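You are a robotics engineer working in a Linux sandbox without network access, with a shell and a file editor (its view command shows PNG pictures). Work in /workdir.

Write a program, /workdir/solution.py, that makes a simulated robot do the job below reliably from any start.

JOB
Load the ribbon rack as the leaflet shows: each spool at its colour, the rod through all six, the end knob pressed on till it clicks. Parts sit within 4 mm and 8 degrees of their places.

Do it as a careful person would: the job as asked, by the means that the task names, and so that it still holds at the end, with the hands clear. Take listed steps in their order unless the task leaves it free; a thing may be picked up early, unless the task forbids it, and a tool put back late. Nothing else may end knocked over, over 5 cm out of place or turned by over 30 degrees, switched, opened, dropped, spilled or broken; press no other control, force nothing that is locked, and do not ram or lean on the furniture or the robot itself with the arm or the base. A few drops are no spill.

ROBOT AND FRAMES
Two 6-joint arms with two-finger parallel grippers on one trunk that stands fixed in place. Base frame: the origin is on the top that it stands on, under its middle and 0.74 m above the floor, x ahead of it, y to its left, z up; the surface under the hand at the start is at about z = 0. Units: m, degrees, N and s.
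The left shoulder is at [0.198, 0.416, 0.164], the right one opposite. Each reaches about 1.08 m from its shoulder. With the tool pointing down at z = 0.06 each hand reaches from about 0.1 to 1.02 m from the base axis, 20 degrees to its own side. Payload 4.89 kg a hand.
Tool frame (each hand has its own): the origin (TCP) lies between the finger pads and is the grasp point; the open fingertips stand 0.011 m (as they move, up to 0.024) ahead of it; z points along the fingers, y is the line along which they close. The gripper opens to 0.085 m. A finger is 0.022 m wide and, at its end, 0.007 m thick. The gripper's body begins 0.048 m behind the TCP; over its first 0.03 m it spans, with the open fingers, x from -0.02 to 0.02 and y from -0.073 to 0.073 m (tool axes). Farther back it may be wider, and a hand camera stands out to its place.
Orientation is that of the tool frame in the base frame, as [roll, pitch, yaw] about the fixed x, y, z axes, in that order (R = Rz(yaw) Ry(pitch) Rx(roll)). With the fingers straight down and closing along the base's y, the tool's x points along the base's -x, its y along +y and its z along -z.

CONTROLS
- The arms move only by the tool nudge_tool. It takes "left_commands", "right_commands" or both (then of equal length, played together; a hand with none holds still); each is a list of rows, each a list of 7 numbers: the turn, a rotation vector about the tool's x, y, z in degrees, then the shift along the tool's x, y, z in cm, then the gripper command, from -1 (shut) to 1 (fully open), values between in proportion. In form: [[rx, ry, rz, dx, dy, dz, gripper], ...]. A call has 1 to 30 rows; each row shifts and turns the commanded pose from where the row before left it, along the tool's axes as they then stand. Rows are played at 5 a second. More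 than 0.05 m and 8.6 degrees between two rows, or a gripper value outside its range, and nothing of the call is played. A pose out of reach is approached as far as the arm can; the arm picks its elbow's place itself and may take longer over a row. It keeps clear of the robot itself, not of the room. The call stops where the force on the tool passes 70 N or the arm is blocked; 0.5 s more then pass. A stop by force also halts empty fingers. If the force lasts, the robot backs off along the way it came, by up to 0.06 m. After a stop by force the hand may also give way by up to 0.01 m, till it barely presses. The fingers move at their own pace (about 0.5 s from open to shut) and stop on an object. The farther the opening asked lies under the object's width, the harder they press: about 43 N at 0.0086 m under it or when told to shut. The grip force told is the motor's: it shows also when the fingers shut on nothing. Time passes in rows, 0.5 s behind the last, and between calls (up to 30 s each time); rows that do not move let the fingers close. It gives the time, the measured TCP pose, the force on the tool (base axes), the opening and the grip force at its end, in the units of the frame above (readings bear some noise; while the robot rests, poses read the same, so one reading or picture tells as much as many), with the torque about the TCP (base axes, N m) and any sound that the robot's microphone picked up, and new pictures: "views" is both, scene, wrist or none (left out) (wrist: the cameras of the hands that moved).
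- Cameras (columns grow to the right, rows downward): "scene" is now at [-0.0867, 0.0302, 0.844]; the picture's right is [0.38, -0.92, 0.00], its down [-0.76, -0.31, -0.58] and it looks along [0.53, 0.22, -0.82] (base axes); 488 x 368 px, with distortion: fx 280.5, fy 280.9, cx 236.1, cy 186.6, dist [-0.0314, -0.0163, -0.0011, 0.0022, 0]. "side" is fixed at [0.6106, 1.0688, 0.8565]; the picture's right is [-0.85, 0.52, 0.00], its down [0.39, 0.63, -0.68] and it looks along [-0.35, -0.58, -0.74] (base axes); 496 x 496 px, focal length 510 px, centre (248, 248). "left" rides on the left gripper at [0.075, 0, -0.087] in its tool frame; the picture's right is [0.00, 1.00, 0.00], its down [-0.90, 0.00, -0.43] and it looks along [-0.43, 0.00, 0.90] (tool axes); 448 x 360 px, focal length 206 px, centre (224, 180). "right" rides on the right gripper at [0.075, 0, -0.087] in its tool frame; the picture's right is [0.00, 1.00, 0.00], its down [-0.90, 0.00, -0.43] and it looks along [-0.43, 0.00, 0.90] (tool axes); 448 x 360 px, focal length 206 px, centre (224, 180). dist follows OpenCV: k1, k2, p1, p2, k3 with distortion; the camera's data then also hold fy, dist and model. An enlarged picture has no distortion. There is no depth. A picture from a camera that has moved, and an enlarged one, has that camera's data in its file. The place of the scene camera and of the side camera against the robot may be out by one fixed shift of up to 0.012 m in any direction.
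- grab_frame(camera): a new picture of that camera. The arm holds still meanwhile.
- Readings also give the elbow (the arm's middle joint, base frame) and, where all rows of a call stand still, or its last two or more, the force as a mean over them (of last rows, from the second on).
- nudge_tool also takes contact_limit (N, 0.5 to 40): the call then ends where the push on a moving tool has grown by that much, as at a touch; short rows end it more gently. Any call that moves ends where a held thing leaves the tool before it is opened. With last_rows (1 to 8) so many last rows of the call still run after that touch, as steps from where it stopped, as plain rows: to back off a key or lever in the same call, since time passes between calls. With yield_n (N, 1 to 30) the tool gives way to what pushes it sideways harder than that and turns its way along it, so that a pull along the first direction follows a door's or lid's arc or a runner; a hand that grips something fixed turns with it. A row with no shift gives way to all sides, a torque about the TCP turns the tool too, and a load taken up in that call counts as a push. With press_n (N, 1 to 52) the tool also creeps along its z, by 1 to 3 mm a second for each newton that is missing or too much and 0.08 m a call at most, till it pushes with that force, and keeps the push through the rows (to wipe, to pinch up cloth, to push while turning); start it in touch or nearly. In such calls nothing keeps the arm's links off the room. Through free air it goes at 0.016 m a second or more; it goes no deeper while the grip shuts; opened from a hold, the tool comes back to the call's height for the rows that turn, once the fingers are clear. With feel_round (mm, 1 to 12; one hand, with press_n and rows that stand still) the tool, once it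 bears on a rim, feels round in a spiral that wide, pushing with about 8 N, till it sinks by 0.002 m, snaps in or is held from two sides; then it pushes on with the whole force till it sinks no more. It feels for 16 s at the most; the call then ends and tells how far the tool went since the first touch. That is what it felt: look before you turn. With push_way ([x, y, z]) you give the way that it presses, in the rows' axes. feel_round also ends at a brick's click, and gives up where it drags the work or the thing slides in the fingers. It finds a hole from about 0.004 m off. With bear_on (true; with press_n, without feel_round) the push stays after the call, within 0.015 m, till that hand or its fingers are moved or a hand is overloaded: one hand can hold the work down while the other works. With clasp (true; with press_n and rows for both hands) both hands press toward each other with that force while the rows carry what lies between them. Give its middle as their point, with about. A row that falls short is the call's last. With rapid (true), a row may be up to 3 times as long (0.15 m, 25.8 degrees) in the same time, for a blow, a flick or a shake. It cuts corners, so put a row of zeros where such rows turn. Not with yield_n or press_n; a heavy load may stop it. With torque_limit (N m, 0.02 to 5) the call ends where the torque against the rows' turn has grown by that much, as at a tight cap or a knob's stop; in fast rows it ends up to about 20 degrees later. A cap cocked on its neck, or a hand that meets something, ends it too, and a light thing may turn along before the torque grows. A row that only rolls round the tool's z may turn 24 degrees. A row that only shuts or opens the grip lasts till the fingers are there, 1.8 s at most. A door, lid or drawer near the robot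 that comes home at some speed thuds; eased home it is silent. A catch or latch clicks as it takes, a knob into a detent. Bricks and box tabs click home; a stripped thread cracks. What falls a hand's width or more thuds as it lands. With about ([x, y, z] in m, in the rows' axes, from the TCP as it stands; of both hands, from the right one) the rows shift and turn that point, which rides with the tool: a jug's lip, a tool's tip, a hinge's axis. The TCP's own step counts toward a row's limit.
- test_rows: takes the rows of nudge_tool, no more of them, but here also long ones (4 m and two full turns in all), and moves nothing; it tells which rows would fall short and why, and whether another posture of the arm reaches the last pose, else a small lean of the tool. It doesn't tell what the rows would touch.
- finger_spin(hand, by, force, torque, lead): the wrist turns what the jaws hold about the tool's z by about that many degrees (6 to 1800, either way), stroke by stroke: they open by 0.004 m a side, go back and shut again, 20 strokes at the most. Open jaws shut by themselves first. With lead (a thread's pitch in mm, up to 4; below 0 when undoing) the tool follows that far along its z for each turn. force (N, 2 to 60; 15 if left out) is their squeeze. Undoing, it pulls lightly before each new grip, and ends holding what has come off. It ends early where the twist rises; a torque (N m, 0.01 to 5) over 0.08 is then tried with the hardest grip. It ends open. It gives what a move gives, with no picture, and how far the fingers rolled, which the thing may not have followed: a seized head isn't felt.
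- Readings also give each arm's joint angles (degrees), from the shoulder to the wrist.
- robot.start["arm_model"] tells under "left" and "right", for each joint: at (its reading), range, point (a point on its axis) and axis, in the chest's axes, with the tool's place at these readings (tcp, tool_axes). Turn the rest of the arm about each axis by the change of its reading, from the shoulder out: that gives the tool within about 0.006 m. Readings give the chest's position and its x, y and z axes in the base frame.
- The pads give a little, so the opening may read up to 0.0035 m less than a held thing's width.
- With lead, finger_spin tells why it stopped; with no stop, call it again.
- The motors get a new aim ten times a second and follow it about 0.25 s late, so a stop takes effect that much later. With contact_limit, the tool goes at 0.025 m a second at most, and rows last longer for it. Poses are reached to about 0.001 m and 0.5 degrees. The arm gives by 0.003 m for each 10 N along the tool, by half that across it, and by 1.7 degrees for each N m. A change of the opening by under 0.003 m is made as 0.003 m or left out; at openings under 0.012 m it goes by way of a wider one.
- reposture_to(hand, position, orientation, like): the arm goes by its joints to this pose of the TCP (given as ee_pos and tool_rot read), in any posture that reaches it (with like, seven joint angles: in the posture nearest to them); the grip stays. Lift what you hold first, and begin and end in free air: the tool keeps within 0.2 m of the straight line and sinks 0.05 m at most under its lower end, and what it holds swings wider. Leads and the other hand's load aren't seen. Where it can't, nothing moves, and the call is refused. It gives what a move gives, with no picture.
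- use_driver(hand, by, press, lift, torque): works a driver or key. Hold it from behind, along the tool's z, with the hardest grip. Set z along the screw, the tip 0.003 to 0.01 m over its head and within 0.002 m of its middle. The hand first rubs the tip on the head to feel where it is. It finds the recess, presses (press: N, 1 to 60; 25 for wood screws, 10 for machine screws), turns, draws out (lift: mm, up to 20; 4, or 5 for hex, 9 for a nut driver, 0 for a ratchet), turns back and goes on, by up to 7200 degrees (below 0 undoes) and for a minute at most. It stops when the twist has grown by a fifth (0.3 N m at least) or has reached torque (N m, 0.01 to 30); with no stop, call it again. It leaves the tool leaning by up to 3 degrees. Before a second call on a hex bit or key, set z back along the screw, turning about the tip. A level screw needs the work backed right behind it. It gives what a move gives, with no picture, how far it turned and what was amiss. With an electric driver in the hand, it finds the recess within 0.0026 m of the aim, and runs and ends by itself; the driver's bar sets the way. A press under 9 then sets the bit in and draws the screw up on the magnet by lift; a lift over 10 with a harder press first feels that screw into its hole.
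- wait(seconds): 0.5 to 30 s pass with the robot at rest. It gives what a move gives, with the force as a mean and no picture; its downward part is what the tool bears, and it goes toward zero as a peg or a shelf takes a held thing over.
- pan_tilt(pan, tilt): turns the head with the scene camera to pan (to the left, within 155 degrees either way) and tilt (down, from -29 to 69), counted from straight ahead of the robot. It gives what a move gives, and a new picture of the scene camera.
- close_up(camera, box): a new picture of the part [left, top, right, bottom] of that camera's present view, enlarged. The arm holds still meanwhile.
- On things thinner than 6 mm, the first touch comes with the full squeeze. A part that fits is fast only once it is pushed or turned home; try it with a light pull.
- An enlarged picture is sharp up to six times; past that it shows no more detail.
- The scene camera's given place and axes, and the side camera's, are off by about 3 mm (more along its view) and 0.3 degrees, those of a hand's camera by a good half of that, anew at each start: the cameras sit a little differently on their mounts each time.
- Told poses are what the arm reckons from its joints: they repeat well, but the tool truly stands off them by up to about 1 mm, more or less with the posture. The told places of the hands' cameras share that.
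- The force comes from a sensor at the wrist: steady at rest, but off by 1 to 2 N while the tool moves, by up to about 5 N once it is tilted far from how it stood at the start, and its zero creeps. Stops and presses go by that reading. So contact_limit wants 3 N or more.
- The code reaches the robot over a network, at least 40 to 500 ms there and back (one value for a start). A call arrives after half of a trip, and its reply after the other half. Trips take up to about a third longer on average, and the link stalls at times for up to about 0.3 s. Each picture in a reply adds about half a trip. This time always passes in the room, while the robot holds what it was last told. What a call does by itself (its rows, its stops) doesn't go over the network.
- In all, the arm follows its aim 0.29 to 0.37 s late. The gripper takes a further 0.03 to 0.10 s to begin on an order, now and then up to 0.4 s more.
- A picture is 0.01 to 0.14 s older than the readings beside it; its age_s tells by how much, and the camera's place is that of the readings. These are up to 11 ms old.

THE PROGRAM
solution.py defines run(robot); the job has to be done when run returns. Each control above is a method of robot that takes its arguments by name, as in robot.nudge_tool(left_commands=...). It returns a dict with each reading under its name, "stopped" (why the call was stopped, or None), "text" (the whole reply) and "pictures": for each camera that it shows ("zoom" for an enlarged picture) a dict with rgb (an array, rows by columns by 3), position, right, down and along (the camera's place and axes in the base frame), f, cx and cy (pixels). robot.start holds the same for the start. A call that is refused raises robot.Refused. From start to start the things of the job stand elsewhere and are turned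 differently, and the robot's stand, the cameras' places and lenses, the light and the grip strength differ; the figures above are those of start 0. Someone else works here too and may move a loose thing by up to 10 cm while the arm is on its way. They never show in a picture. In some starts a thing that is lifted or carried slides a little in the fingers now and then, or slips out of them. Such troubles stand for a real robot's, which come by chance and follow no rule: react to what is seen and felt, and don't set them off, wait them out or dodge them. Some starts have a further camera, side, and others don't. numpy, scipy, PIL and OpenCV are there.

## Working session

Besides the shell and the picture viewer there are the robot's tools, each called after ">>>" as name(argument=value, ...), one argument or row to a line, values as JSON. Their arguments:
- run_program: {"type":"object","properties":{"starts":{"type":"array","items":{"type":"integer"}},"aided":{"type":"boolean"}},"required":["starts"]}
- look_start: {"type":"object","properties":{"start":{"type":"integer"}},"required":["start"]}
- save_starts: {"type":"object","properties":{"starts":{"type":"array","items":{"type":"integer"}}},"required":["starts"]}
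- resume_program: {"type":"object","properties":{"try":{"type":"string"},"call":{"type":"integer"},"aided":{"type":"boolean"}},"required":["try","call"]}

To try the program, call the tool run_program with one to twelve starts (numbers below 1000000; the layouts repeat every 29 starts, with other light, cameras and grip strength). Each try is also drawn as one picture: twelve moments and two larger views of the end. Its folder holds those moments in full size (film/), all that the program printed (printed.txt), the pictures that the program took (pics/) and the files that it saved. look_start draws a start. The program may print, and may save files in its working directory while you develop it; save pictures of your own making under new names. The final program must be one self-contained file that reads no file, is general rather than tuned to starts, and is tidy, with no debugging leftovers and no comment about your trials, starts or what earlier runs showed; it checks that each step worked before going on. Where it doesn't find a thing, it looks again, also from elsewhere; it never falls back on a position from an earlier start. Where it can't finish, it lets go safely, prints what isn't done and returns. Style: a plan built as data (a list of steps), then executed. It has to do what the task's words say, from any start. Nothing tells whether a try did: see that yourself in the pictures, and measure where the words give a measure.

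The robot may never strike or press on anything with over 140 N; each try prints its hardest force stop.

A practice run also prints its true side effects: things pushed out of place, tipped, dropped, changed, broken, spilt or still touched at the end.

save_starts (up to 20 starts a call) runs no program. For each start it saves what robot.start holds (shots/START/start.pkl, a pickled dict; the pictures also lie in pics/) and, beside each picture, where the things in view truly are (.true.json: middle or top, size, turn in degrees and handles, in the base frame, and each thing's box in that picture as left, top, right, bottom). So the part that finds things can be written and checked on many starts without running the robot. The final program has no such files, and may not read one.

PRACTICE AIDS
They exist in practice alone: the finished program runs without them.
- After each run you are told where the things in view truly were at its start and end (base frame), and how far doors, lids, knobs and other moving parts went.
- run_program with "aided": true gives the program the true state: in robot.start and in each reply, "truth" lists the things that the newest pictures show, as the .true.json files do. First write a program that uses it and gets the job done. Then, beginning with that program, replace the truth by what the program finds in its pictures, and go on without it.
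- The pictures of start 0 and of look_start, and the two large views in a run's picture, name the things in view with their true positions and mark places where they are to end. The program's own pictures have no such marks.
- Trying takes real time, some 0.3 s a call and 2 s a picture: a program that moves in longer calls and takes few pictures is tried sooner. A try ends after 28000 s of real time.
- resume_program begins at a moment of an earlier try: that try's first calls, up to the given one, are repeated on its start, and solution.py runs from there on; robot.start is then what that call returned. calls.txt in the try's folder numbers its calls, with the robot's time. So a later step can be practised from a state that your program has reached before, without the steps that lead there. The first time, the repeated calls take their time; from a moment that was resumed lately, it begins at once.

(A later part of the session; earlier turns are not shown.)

View /workdir/runs/036_start409/film.png

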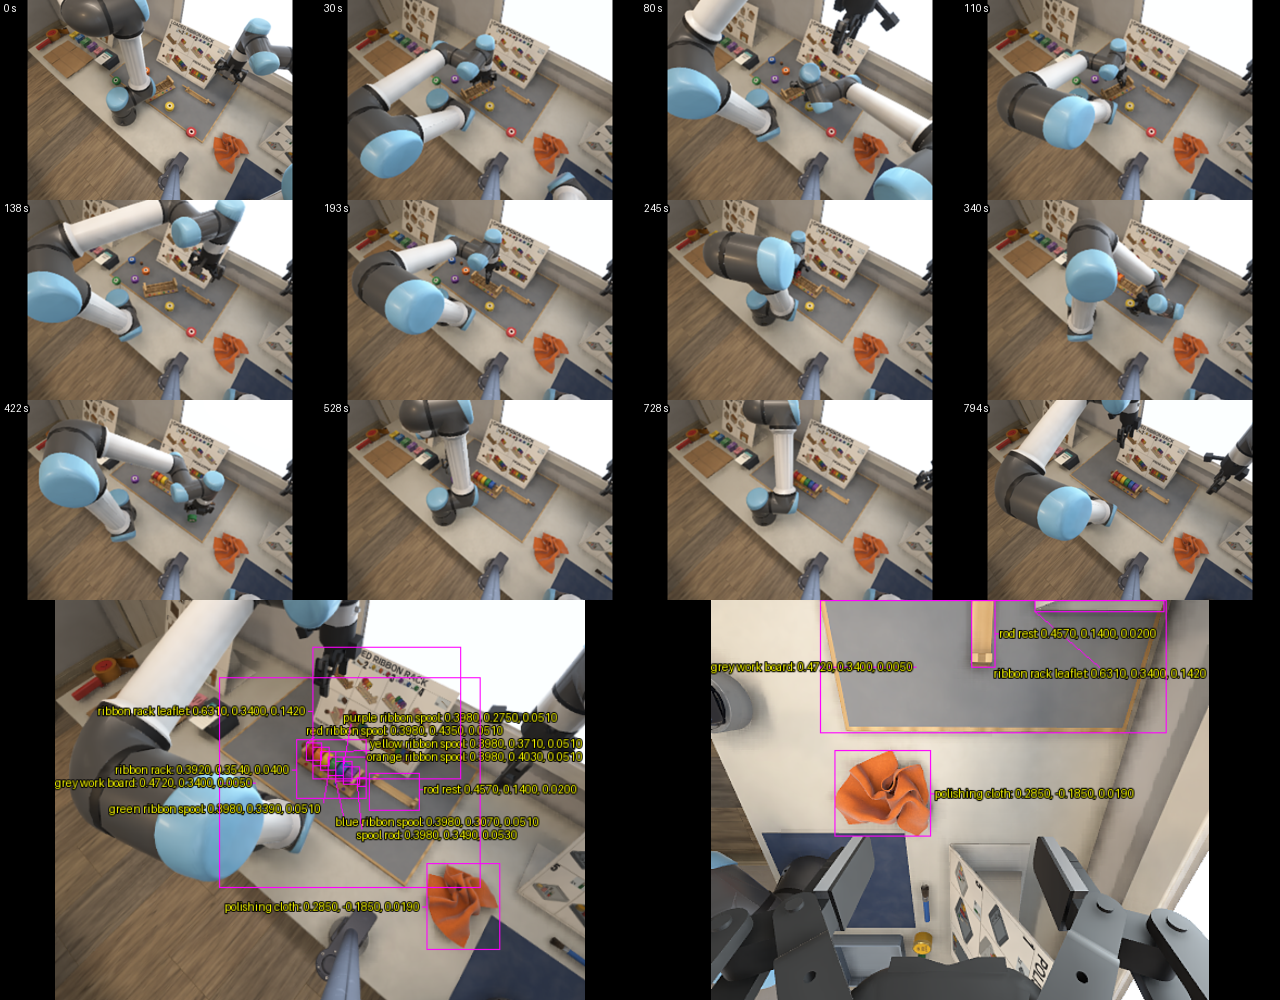

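>>> run_program(
  starts=[410,411,412,413,414,415,416,417,418,419],
)

```text
start 410: the program ran to its end; ended at 576 s after 323 calls; force stops 0; side effects: none; picture: runs/037_start410/film.png
truly, at the start (base frame, m): ribbon rack middle [0.347, 0.374, 0.04], turned -25.0 degrees; red ribbon spool middle [0.311, -0.047, 0.022], turned 4.0 degrees; orange ribbon spool middle [0.375, 0.552, 0.022], turned -4.0 degrees; yellow ribbon spool middle [0.218, 0.068, 0.022], turned 83.0 degrees; green ribbon spool middle [0.251, 0.704, 0.022], turned 150.0 degrees; blue ribbon spool middle [0.416, 0.693, 0.022], turned 150.0 degrees; purple ribbon spool middle [0.264, 0.557, 0.022], turned -113.0 degrees; spool rod middle [0.458, 0.138, 0.03], turned 180.0 degrees; rod end knob middle [0.47, 0.54, 0.02], turned -159.0 degrees; storage label middle [0.267, 0.825, 0.075], turned -90.0 degrees; label feeder middle [0.293, 0.825, 0.038], turned -90.0 degrees; washing soda box middle [0.317, 0.965, 0.018], turned 3.0 degrees; rod rest middle [0.457, 0.14, 0.02], turned -90.0 degrees; liner box middle [0.317, 1.05, 0.02], turned -2.0 degrees; ribbon rack leaflet middle [0.631, 0.34, 0.142], turned -90.0 degrees; grey work board middle [0.472, 0.34, 0.005], turned -90.0 degrees
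truly, at the end (base frame, m): ribbon rack middle [0.363, 0.346, 0.04], turned -90.0 degrees; red ribbon spool middle [0.369, 0.427, 0.051], turned 0.0 degrees; orange ribbon spool middle [0.369, 0.394, 0.051], turned 0.0 degrees; yellow ribbon spool middle [0.369, 0.363, 0.051], turned -180.0 degrees; green ribbon spool middle [0.369, 0.331, 0.051], turned 180.0 degrees; blue ribbon spool middle [0.369, 0.299, 0.051], turned 180.0 degrees; purple ribbon spool middle [0.369, 0.266, 0.051], turned -180.0 degrees; spool rod middle [0.369, 0.342, 0.053], turned -180.0 degrees; rod end knob middle [0.369, 0.465, 0.053], turned 0.0 degrees; ribbon rack leaflet middle [0.631, 0.34, 0.142], turned -90.0 degrees; grey work board middle [0.472, 0.34, 0.005], turned -90.0 degrees; polishing cloth middle [0.285, -0.185, 0.019], its own corners [[0.326, -0.287, 0.002], [0.292, -0.167, 0.001], [0.291, -0.086, 0.001], [0.172, -0.256, 0.001]], 35% lying open; rod rest middle [0.458, 0.14, 0.02], turned -90.0 degrees
The rack is loaded and the knob has clicked.

start 411: the program ran to its end; ended at 563 s after 324 calls; force stops 0; side effects: none; picture: runs/037_start411/film.png
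truly, at the start (base frame, m): ribbon rack middle [0.333, 0.359, 0.04], turned 104.0 degrees; red ribbon spool middle [0.316, 0.017, 0.022], turned -172.0 degrees; orange ribbon spool middle [0.385, 0.53, 0.022], turned -13.0 degrees; yellow ribbon spool middle [0.201, 0.115, 0.02], turned -67.0 degrees; green ribbon spool middle [0.244, 0.679, 0.022], turned 71.0 degrees; blue ribbon spool middle [0.363, 0.697, 0.022], turned -147.0 degrees; purple ribbon spool middle [0.234, 0.594, 0.022], turned 76.0 degrees; spool rod middle [0.458, 0.138, 0.03], turned 180.0 degrees; rod end knob middle [0.47, 0.482, 0.02], turned -40.0 degrees; rod rest middle [0.457, 0.14, 0.02], turned -90.0 degrees; grey work board middle [0.472, 0.34, 0.005], turned -90.0 degrees; storage label middle [0.267, 0.825, 0.075], turned -90.0 degrees; ribbon rack leaflet middle [0.631, 0.34, 0.142], turned -90.0 degrees; label feeder middle [0.293, 0.825, 0.038], turned -90.0 degrees; polishing cloth middle [0.285, -0.185, 0.019], its own corners [[0.326, -0.287, 0.002], [0.292, -0.167, 0.001], [0.291, -0.086, 0.001], [0.172, -0.256, 0.001]], 35% lying open
truly, at the end (base frame, m): ribbon rack middle [0.374, 0.346, 0.04], turned -90.0 degrees; red ribbon spool middle [0.379, 0.428, 0.051], turned -180.0 degrees; orange ribbon spool middle [0.38, 0.396, 0.051], turned 0.0 degrees; yellow ribbon spool middle [0.38, 0.364, 0.051], turned 0.0 degrees; green ribbon spool middle [0.38, 0.332, 0.051], turned -180.0 degrees; blue ribbon spool middle [0.38, 0.3, 0.051], turned -180.0 degrees; purple ribbon spool middle [0.38, 0.268, 0.051], turned 0.0 degrees; spool rod middle [0.38, 0.342, 0.053], turned -180.0 degrees; rod end knob middle [0.379, 0.465, 0.053], turned -180.0 degrees; ribbon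 rack leaflet middle [0.631, 0.34, 0.142], turned -90.0 degrees; grey work board middle [0.472, 0.34, 0.005], turned -90.0 degrees; polishing cloth middle [0.285, -0.185, 0.019], its own corners [[0.326, -0.287, 0.002], [0.292, -0.167, 0.001], [0.291, -0.086, 0.001], [0.172, -0.256, 0.001]], 35% lying open; rod rest middle [0.458, 0.14, 0.02], turned -90.0 degrees
The rack is loaded and the knob has clicked.

start 412: the program ran to its end; ended at 685 s after 391 calls; force stops 0; side effects: none; picture: runs/037_start412/film.png
truly, at the start (base frame, m): ribbon rack middle [0.384, 0.343, 0.04], turned 12.0 degrees; red ribbon spool middle [0.263, -0.026, 0.022], turned -117.0 degrees; orange ribbon spool middle [0.377, 0.556, 0.022], turned -91.0 degrees; yellow ribbon spool middle [0.221, 0.188, 0.022], turned -27.0 degrees; green ribbon spool middle [0.268, 0.63, 0.022], turned -5.0 degrees; blue ribbon spool middle [0.414, 0.669, 0.022], turned 2.0 degrees; purple ribbon spool middle [0.256, 0.53, 0.022], turned -162.0 degrees; spool rod middle [0.446, 0.133, 0.03], turned 179.0 degrees; rod end knob middle [0.445, 0.456, 0.02], turned -55.0 degrees; storage label middle [0.267, 0.825, 0.075], turned -90.0 degrees; label feeder middle [0.293, 0.825, 0.038], turned -90.0 degrees; washing soda box middle [0.317, 0.965, 0.018], turned 3.0 degrees; liner box middle [0.317, 1.05, 0.02], turned -2.0 degrees; rod rest middle [0.445, 0.135, 0.02], turned -91.0 degrees; polishing cloth middle [0.285, -0.185, 0.019], its own corners [[0.326, -0.287, 0.002], [0.292, -0.167, 0.001], [0.291, -0.086, 0.001], [0.172, -0.256, 0.001]], 35% lying open; carton leaflet middle [0.516, 1.14, 0.133], turned -90.0 degrees
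truly, at the end (base frame, m): ribbon rack middle [0.34, 0.341, 0.04], turned -91.0 degrees; red ribbon spool middle [0.347, 0.422, 0.051], turned 180.0 degrees; orange ribbon spool middle [0.346, 0.39, 0.051], turned 179.0 degrees; yellow ribbon spool middle [0.346, 0.356, 0.051], turned 179.0 degrees; green ribbon spool middle [0.346, 0.326, 0.051], turned 180.0 degrees; blue ribbon spool middle [0.345, 0.293, 0.051], turned 0.0 degrees; purple ribbon spool middle [0.345, 0.262, 0.051], turned -1.0 degrees; spool rod middle [0.346, 0.337, 0.053], turned 179.0 degrees; rod end knob middle [0.347, 0.46, 0.053], turned 179.0 degrees; ribbon rack leaflet middle [0.622, 0.332, 0.142], turned -91.0 degrees; grey work board middle [0.464, 0.335, 0.005], turned -91.0 degrees; polishing cloth middle [0.285, -0.185, 0.019], its own corners [[0.326, -0.287, 0.002], [0.292, -0.167, 0.001], [0.291, -0.086, 0.001], [0.172, -0.256, 0.001]], 35% lying open; rod rest middle [0.445, 0.135, 0.02], turned -91.0 degrees
Could not put the red spool at its dot: the rack is not where it was.
Could not put the yellow spool at its dot: the yellow spool has slipped out of the fingers.
The rack is loaded and the knob has clicked.

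start 413: the program ran to its end; ended at 693 s after 319 calls; force stops 0; side effects: none; picture: runs/037_start413/film.png
truly, at the start (base frame, m): ribbon rack middle [0.322, -0.177, 0.04], turned -178.0 degrees; red ribbon spool middle [0.282, -0.535, 0.022], turned 109.0 degrees; orange ribbon spool middle [0.338, -0.026, 0.022], turned 25.0 degrees; yellow ribbon spool middle [0.162, -0.489, 0.022], turned -156.0 degrees; green ribbon spool middle [0.146, 0.059, 0.019], turned 138.0 degrees; blue ribbon spool middle [0.329, 0.115, 0.022], turned 22.0 degrees; purple ribbon spool middle [0.195, -0.04, 0.022], turned -122.0 degrees; spool rod middle [0.406, -0.428, 0.03], turned -180.0 degrees; rod end knob middle [0.411, 0.028, 0.02], turned 14.0 degrees; ribbon rack leaflet middle [0.578, -0.225, 0.142], turned -90.0 degrees; grey work board middle [0.42, -0.226, 0.005], turned -90.0 degrees; rod rest middle [0.406, -0.426, 0.02], turned -90.0 degrees; label feeder middle [0.243, 0.275, 0.038], turned -90.0 degrees; storage label middle [0.217, 0.275, 0.075], turned -90.0 degrees
truly, at the end (base frame, m): ribbon rack middle [0.312, -0.222, 0.04], turned -90.0 degrees; red ribbon spool middle [0.318, -0.141, 0.051], turned 180.0 degrees; orange ribbon spool middle [0.318, -0.173, 0.051], turned 0.0 degrees; yellow ribbon spool middle [0.318, -0.205, 0.051], turned 0.0 degrees; green ribbon spool middle [0.318, -0.237, 0.051], turned 0.0 degrees; blue ribbon spool middle [0.318, -0.269, 0.051], turned -1.0 degrees; purple ribbon spool middle [0.317, -0.301, 0.051], turned 180.0 degrees; spool rod middle [0.318, -0.227, 0.053], turned 180.0 degrees; rod end knob middle [0.319, -0.104, 0.053], turned 0.0 degrees; carton leaflet middle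 [0.466, 0.59, 0.133], turned -90.0 degrees; ribbon rack leaflet middle [0.578, -0.225, 0.142], turned -90.0 degrees; grey work board middle [0.42, -0.226, 0.005], turned -90.0 degrees; rod rest middle [0.406, -0.426, 0.02], turned -90.0 degrees; liner box middle [0.267, 0.5, 0.02], turned -2.0 degrees
The rack is loaded and the knob has clicked.

start 414: the program ran to its end; ended at 600 s after 327 calls; force stops 0; side effects: none; picture: runs/037_start414/film.png
truly, at the start (base frame, m): ribbon rack middle [0.353, 0.394, 0.04], turned 170.0 degrees; red ribbon spool middle [0.196, 0.074, 0.019], turned -41.0 degrees; orange ribbon spool middle [0.382, 0.56, 0.022], turned -90.0 degrees; yellow ribbon spool middle [0.29, 0.097, 0.022], turned -111.0 degrees; green ribbon spool middle [0.292, 0.706, 0.022], turned -111.0 degrees; blue ribbon spool middle [0.435, 0.718, 0.022], turned 9.0 degrees; purple ribbon spool middle [0.269, 0.531, 0.022], turned 150.0 degrees; spool rod middle [0.458, 0.138, 0.03], turned 180.0 degrees; rod end knob middle [0.466, 0.521, 0.02], turned 41.0 degrees; storage label middle [0.267, 0.825, 0.075], turned -90.0 degrees; rod rest middle [0.457, 0.14, 0.02], turned -90.0 degrees; label feeder middle [0.293, 0.825, 0.038], turned -90.0 degrees; washing soda box middle [0.317, 0.965, 0.018], turned 3.0 degrees; liner box middle [0.317, 1.05, 0.02], turned -2.0 degrees; ribbon rack leaflet middle [0.631, 0.34, 0.142], turned -90.0 degrees; grey work board middle [0.472, 0.34, 0.005], turned -90.0 degrees
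truly, at the end (base frame, m): ribbon rack middle [0.378, 0.366, 0.04], turned -90.0 degrees; red ribbon spool middle [0.384, 0.446, 0.051], turned 0.0 degrees; orange ribbon spool middle [0.384, 0.414, 0.051], turned 180.0 degrees; yellow ribbon spool middle [0.384, 0.382, 0.051], turned 0.0 degrees; green ribbon spool middle [0.384, 0.35, 0.051], turned 180.0 degrees; blue ribbon spool middle [0.384, 0.318, 0.051], turned 0.0 degrees; purple ribbon spool middle [0.384, 0.286, 0.051], turned 0.0 degrees; spool rod middle [0.384, 0.361, 0.053], turned 180.0 degrees; rod end knob middle [0.384, 0.484, 0.053], turned 180.0 degrees; ribbon rack leaflet middle [0.631, 0.34, 0.142], turned -90.0 degrees; grey work board middle [0.472, 0.34, 0.005], turned -90.0 degrees; polishing cloth middle [0.285, -0.185, 0.019], its own corners [[0.326, -0.287, 0.002], [0.292, -0.167, 0.001], [0.291, -0.086, 0.001], [0.172, -0.256, 0.001]], 35% lying open; rod rest middle [0.457, 0.14, 0.02], turned -90.0 degrees
The rack is loaded and the knob has clicked.

start 415: the program ran to its end; ended at 613 s after 321 calls; force stops 0; side effects: none; picture: runs/037_start415/film.png
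truly, at the start (base frame, m): ribbon rack middle [0.317, 0.326, 0.04], turned -81.0 degrees; red ribbon spool middle [0.202, 0.049, 0.022], turned -116.0 degrees; orange ribbon spool middle [0.367, 0.534, 0.022], turned -89.0 degrees; yellow ribbon spool middle [0.281, 0.103, 0.022], turned -89.0 degrees; green ribbon spool middle [0.199, 0.632, 0.022], turned 116.0 degrees; blue ribbon spool middle [0.38, 0.607, 0.022], turned -95.0 degrees; purple ribbon spool middle [0.211, 0.438, 0.022], turned -2.0 degrees; spool rod middle [0.447, 0.112, 0.03], turned -179.0 degrees; rod end knob middle [0.453, 0.577, 0.02], turned 95.0 degrees; storage label middle [0.267, 0.825, 0.075], turned -90.0 degrees; label feeder middle [0.293, 0.825, 0.038], turned -90.0 degrees; washing soda box middle [0.317, 0.965, 0.018], turned 3.0 degrees; liner box middle [0.317, 1.05, 0.02], turned -2.0 degrees; rod rest middle [0.446, 0.115, 0.02], turned -89.0 degrees; ribbon rack leaflet middle [0.617, 0.316, 0.142], turned -89.0 degrees; carton leaflet middle [0.516, 1.14, 0.133], turned -90.0 degrees
truly, at the end (base frame, m): ribbon rack middle [0.351, 0.332, 0.04], turned -89.0 degrees; red ribbon spool middle [0.356, 0.414, 0.051], turned 1.0 degrees; orange ribbon spool middle [0.356, 0.382, 0.051], turned -179.0 degrees; yellow ribbon spool middle [0.357, 0.349, 0.051], turned 1.0 degrees; green ribbon spool middle [0.357, 0.318, 0.051], turned 1.0 degrees; blue ribbon spool middle [0.358, 0.285, 0.051], turned -178.0 degrees; purple ribbon spool middle [0.358, 0.253, 0.051], turned -179.0 degrees; spool rod middle [0.357, 0.328, 0.053], turned -179.0 degrees; rod end knob middle [0.355, 0.451, 0.053], turned 1.0 degrees; ribbon rack leaflet middle [0.617, 0.316, 0.142],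 turned -89.0 degrees; grey work board middle [0.459, 0.315, 0.005], turned -89.0 degrees; rod rest middle [0.446, 0.115, 0.02], turned -89.0 degrees; polishing cloth middle [0.285, -0.185, 0.019], its own corners [[0.326, -0.287, 0.002], [0.292, -0.167, 0.001], [0.291, -0.086, 0.001], [0.172, -0.256, 0.001]], 35% lying open
The rack is loaded and the knob has clicked.

start 416: the program ran to its end; ended at 789 s after 353 calls; force stops 0; side effects: none; picture: runs/037_start416/film.png
truly, at the start (base frame, m): ribbon rack middle [0.31, 0.396, 0.04], turned -9.0 degrees; red ribbon spool middle [0.252, -0.005, 0.022], turned -126.0 degrees; orange ribbon spool middle [0.332, 0.556, 0.022], turned -75.0 degrees; yellow ribbon spool middle [0.205, 0.209, 0.022], turned -59.0 degrees; green ribbon spool middle [0.263, 0.671, 0.022], turned 83.0 degrees; blue ribbon spool middle [0.419, 0.643, 0.022], turned -159.0 degrees; purple ribbon spool middle [0.236, 0.561, 0.022], turned -48.0 degrees; spool rod middle [0.438, 0.122, 0.03], turned -180.0 degrees; rod end knob middle [0.437, 0.523, 0.02], turned -142.0 degrees; storage label middle [0.267, 0.825, 0.075], turned -90.0 degrees; label feeder middle [0.293, 0.825, 0.038], turned -90.0 degrees; washing soda box middle [0.317, 0.965, 0.018], turned 3.0 degrees; rod rest middle [0.437, 0.124, 0.02], turned -90.0 degrees; liner box middle [0.317, 1.05, 0.02], turned -2.0 degrees; carton leaflet middle [0.516, 1.14, 0.133], turned -90.0 degrees; ribbon rack leaflet middle [0.611, 0.324, 0.142], turned -90.0 degrees
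truly, at the end (base frame, m): ribbon rack middle [0.358, 0.359, 0.04], turned -90.0 degrees; red ribbon spool middle [0.364, 0.44, 0.051], turned 0.0 degrees; orange ribbon spool middle [0.364, 0.407, 0.051], turned 0.0 degrees; yellow ribbon spool middle [0.364, 0.376, 0.051], turned 0.0 degrees; green ribbon spool middle [0.364, 0.344, 0.051], turned 0.0 degrees; blue ribbon spool middle [0.363, 0.312, 0.051], turned 180.0 degrees; purple ribbon spool middle [0.363, 0.279, 0.051], turned 180.0 degrees; spool rod middle [0.363, 0.355, 0.053], turned 180.0 degrees; rod end knob middle [0.364, 0.478, 0.053], turned 0.0 degrees; ribbon rack leaflet middle [0.611, 0.324, 0.142], turned -90.0 degrees; grey work board middle [0.452, 0.324, 0.005], turned -90.0 degrees; polishing cloth middle [0.285, -0.185, 0.019], its own corners [[0.326, -0.287, 0.002], [0.292, -0.167, 0.001], [0.291, -0.086, 0.001], [0.172, -0.256, 0.001]], 35% lying open; rod rest middle [0.437, 0.124, 0.02], turned -90.0 degrees
Could not put the orange spool at its dot: the orange spool has slipped out of the fingers.
The rack is loaded and the knob has clicked.

start 417: the program ran to its end; ended at 617 s after 318 calls; force stops 0; side effects: none; picture: runs/037_start417/film.png
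truly, at the start (base frame, m): ribbon rack middle [0.388, 0.373, 0.04], turned 28.0 degrees; red ribbon spool middle [0.202, -0.004, 0.02], turned -28.0 degrees; orange ribbon spool middle [0.363, 0.538, 0.022], turned 140.0 degrees; yellow ribbon spool middle [0.231, 0.119, 0.022], turned 33.0 degrees; green ribbon spool middle [0.292, 0.66, 0.022], turned -90.0 degrees; blue ribbon spool middle [0.409, 0.698, 0.022], turned 20.0 degrees; purple ribbon spool middle [0.206, 0.633, 0.021], turned -94.0 degrees; spool rod middle [0.458, 0.138, 0.03], turned 180.0 degrees; rod end knob middle [0.449, 0.5, 0.02], turned -122.0 degrees; grey work board middle [0.472, 0.34, 0.005], turned -90.0 degrees; rod rest middle [0.457, 0.14, 0.02], turned -90.0 degrees; ribbon rack leaflet middle [0.631, 0.34, 0.142], turned -90.0 degrees; storage label middle [0.267, 0.825, 0.075], turned -90.0 degrees; polishing cloth middle [0.285, -0.185, 0.019], its own corners [[0.326, -0.287, 0.002], [0.292, -0.167, 0.001], [0.291, -0.086, 0.001], [0.172, -0.256, 0.001]], 35% lying open; label feeder middle [0.293, 0.825, 0.038], turned -90.0 degrees
truly, at the end (base frame, m): ribbon rack middle [0.363, 0.342, 0.04], turned -90.0 degrees; red ribbon spool middle [0.369, 0.422, 0.051], turned 0.0 degrees; orange ribbon spool middle [0.369, 0.39, 0.051], turned 180.0 degrees; yellow ribbon spool middle [0.369, 0.358, 0.051], turned 180.0 degrees; green ribbon spool middle [0.369, 0.326, 0.051], turned 180.0 degrees; blue ribbon spool middle [0.368, 0.294, 0.051], turned 0.0 degrees; purple ribbon spool middle [0.368, 0.263, 0.051], turned 180.0 degrees; spool rod middle [0.369, 0.337, 0.053], turned 180.0 degrees; rod end knob middle [0.369, 0.46, 0.053], turned 0.0 degrees; ribbon rack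 leaflet middle [0.631, 0.34, 0.142], turned -90.0 degrees; grey work board middle [0.472, 0.34, 0.005], turned -90.0 degrees; polishing cloth middle [0.285, -0.185, 0.019], its own corners [[0.326, -0.287, 0.002], [0.292, -0.167, 0.001], [0.291, -0.086, 0.001], [0.172, -0.256, 0.001]], 35% lying open; rod rest middle [0.457, 0.14, 0.02], turned -90.0 degrees
The rack is loaded and the knob has clicked.

start 418: the program ran to its end; ended at 593 s after 308 calls; force stops 0; side effects: none; picture: runs/037_start418/film.png
truly, at the start (base frame, m): ribbon rack middle [0.346, 0.36, 0.04], turned -90.0 degrees; red ribbon spool middle [0.313, -0.033, 0.022], turned -104.0 degrees; orange ribbon spool middle [0.39, 0.612, 0.022], turned -176.0 degrees; yellow ribbon spool middle [0.247, 0.1, 0.022], turned -155.0 degrees; green ribbon spool middle [0.3, 0.702, 0.022], turned -175.0 degrees; blue ribbon spool middle [0.398, 0.729, 0.022], turned -87.0 degrees; purple ribbon spool middle [0.278, 0.604, 0.022], turned -116.0 degrees; spool rod middle [0.458, 0.138, 0.03], turned 180.0 degrees; rod end knob middle [0.481, 0.529, 0.02], turned 43.0 degrees; storage label middle [0.267, 0.825, 0.075], turned -90.0 degrees; label feeder middle [0.293, 0.825, 0.038], turned -90.0 degrees; washing soda box middle [0.317, 0.965, 0.018], turned 3.0 degrees; liner box middle [0.317, 1.05, 0.02], turned -2.0 degrees; rod rest middle [0.457, 0.14, 0.02], turned -90.0 degrees; polishing cloth middle [0.285, -0.185, 0.019], its own corners [[0.326, -0.287, 0.002], [0.292, -0.167, 0.001], [0.291, -0.086, 0.001], [0.172, -0.256, 0.001]], 35% lying open
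truly, at the end (base frame, m): ribbon rack middle [0.346, 0.365, 0.04], turned -90.0 degrees; red ribbon spool middle [0.352, 0.446, 0.051], turned 180.0 degrees; orange ribbon spool middle [0.352, 0.414, 0.051], turned 180.0 degrees; yellow ribbon spool middle [0.352, 0.382, 0.051], turned 0.0 degrees; green ribbon spool middle [0.352, 0.35, 0.051], turned 180.0 degrees; blue ribbon spool middle [0.352, 0.318, 0.051], turned 180.0 degrees; purple ribbon spool middle [0.352, 0.286, 0.051], turned 180.0 degrees; spool rod middle [0.352, 0.361, 0.053], turned 180.0 degrees; rod end knob middle [0.353, 0.483, 0.053], turned 180.0 degrees; ribbon rack leaflet middle [0.631, 0.34, 0.142], turned -90.0 degrees; grey work board middle [0.472, 0.34, 0.005], turned -90.0 degrees; polishing cloth middle [0.285, -0.185, 0.019], its own corners [[0.326, -0.287, 0.002], [0.292, -0.167, 0.001], [0.291, -0.086, 0.001], [0.172, -0.256, 0.001]], 35% lying open; rod rest middle [0.457, 0.14, 0.02], turned -90.0 degrees
The rack is loaded and the knob has clicked.

start 419: the program ran to its end; ended at 675 s after 321 calls; force stops 0; side effects: none; picture: runs/037_start419/film.png
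truly, at the start (base frame, m): ribbon rack middle [0.388, 0.419, 0.04], turned 29.0 degrees; red ribbon spool middle [0.307, -0.006, 0.022], turned -146.0 degrees; orange ribbon spool middle [0.382, 0.56, 0.022], turned -90.0 degrees; yellow ribbon spool middle [0.321, 0.083, 0.022], turned -115.0 degrees; green ribbon spool middle [0.204, 0.638, 0.02], turned -123.0 degrees; blue ribbon spool middle [0.385, 0.692, 0.022], turned 71.0 degrees; purple ribbon spool middle [0.292, 0.56, 0.022], turned -90.0 degrees; spool rod middle [0.458, 0.138, 0.03], turned 180.0 degrees; rod end knob middle [0.491, 0.571, 0.02], turned 90.0 degrees; rod rest middle [0.457, 0.14, 0.02], turned -90.0 degrees; storage label middle [0.267, 0.825, 0.075], turned -90.0 degrees; label feeder middle [0.293, 0.825, 0.038], turned -90.0 degrees; ribbon rack leaflet middle [0.631, 0.34, 0.142], turned -90.0 degrees; washing soda box middle [0.317, 0.965, 0.018], turned 3.0 degrees; grey work board middle [0.472, 0.34, 0.005], turned -90.0 degrees; liner box middle [0.317, 1.05, 0.02], turned -2.0 degrees
truly, at the end (base frame, m): ribbon rack middle [0.363, 0.359, 0.04], turned -91.0 degrees; red ribbon spool middle [0.37, 0.44, 0.051], turned 180.0 degrees; orange ribbon spool middle [0.37, 0.408, 0.051], turned -1.0 degrees; yellow ribbon spool middle [0.37, 0.376, 0.051], turned -1.0 degrees; green ribbon spool middle [0.369, 0.343, 0.051], turned 179.0 degrees; blue ribbon spool middle [0.369, 0.312, 0.051], turned -1.0 degrees; purple ribbon spool middle [0.368, 0.28, 0.051], turned 179.0 degrees; spool rod middle [0.369, 0.354, 0.053], turned 179.0 degrees; rod end knob middle [0.37, 0.477, 0.053], turned 179.0 degrees; ribbon rack leaflet middle [0.631, 0.34, 0.142], turned -90.0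 degrees; grey work board middle [0.472, 0.34, 0.005], turned -90.0 degrees; polishing cloth middle [0.285, -0.185, 0.019], its own corners [[0.326, -0.287, 0.002], [0.292, -0.167, 0.001], [0.291, -0.086, 0.001], [0.172, -0.256, 0.001]], 35% lying open; rod rest middle [0.457, 0.14, 0.02], turned -90.0 degrees
The rack is loaded and the knob has clicked.
```

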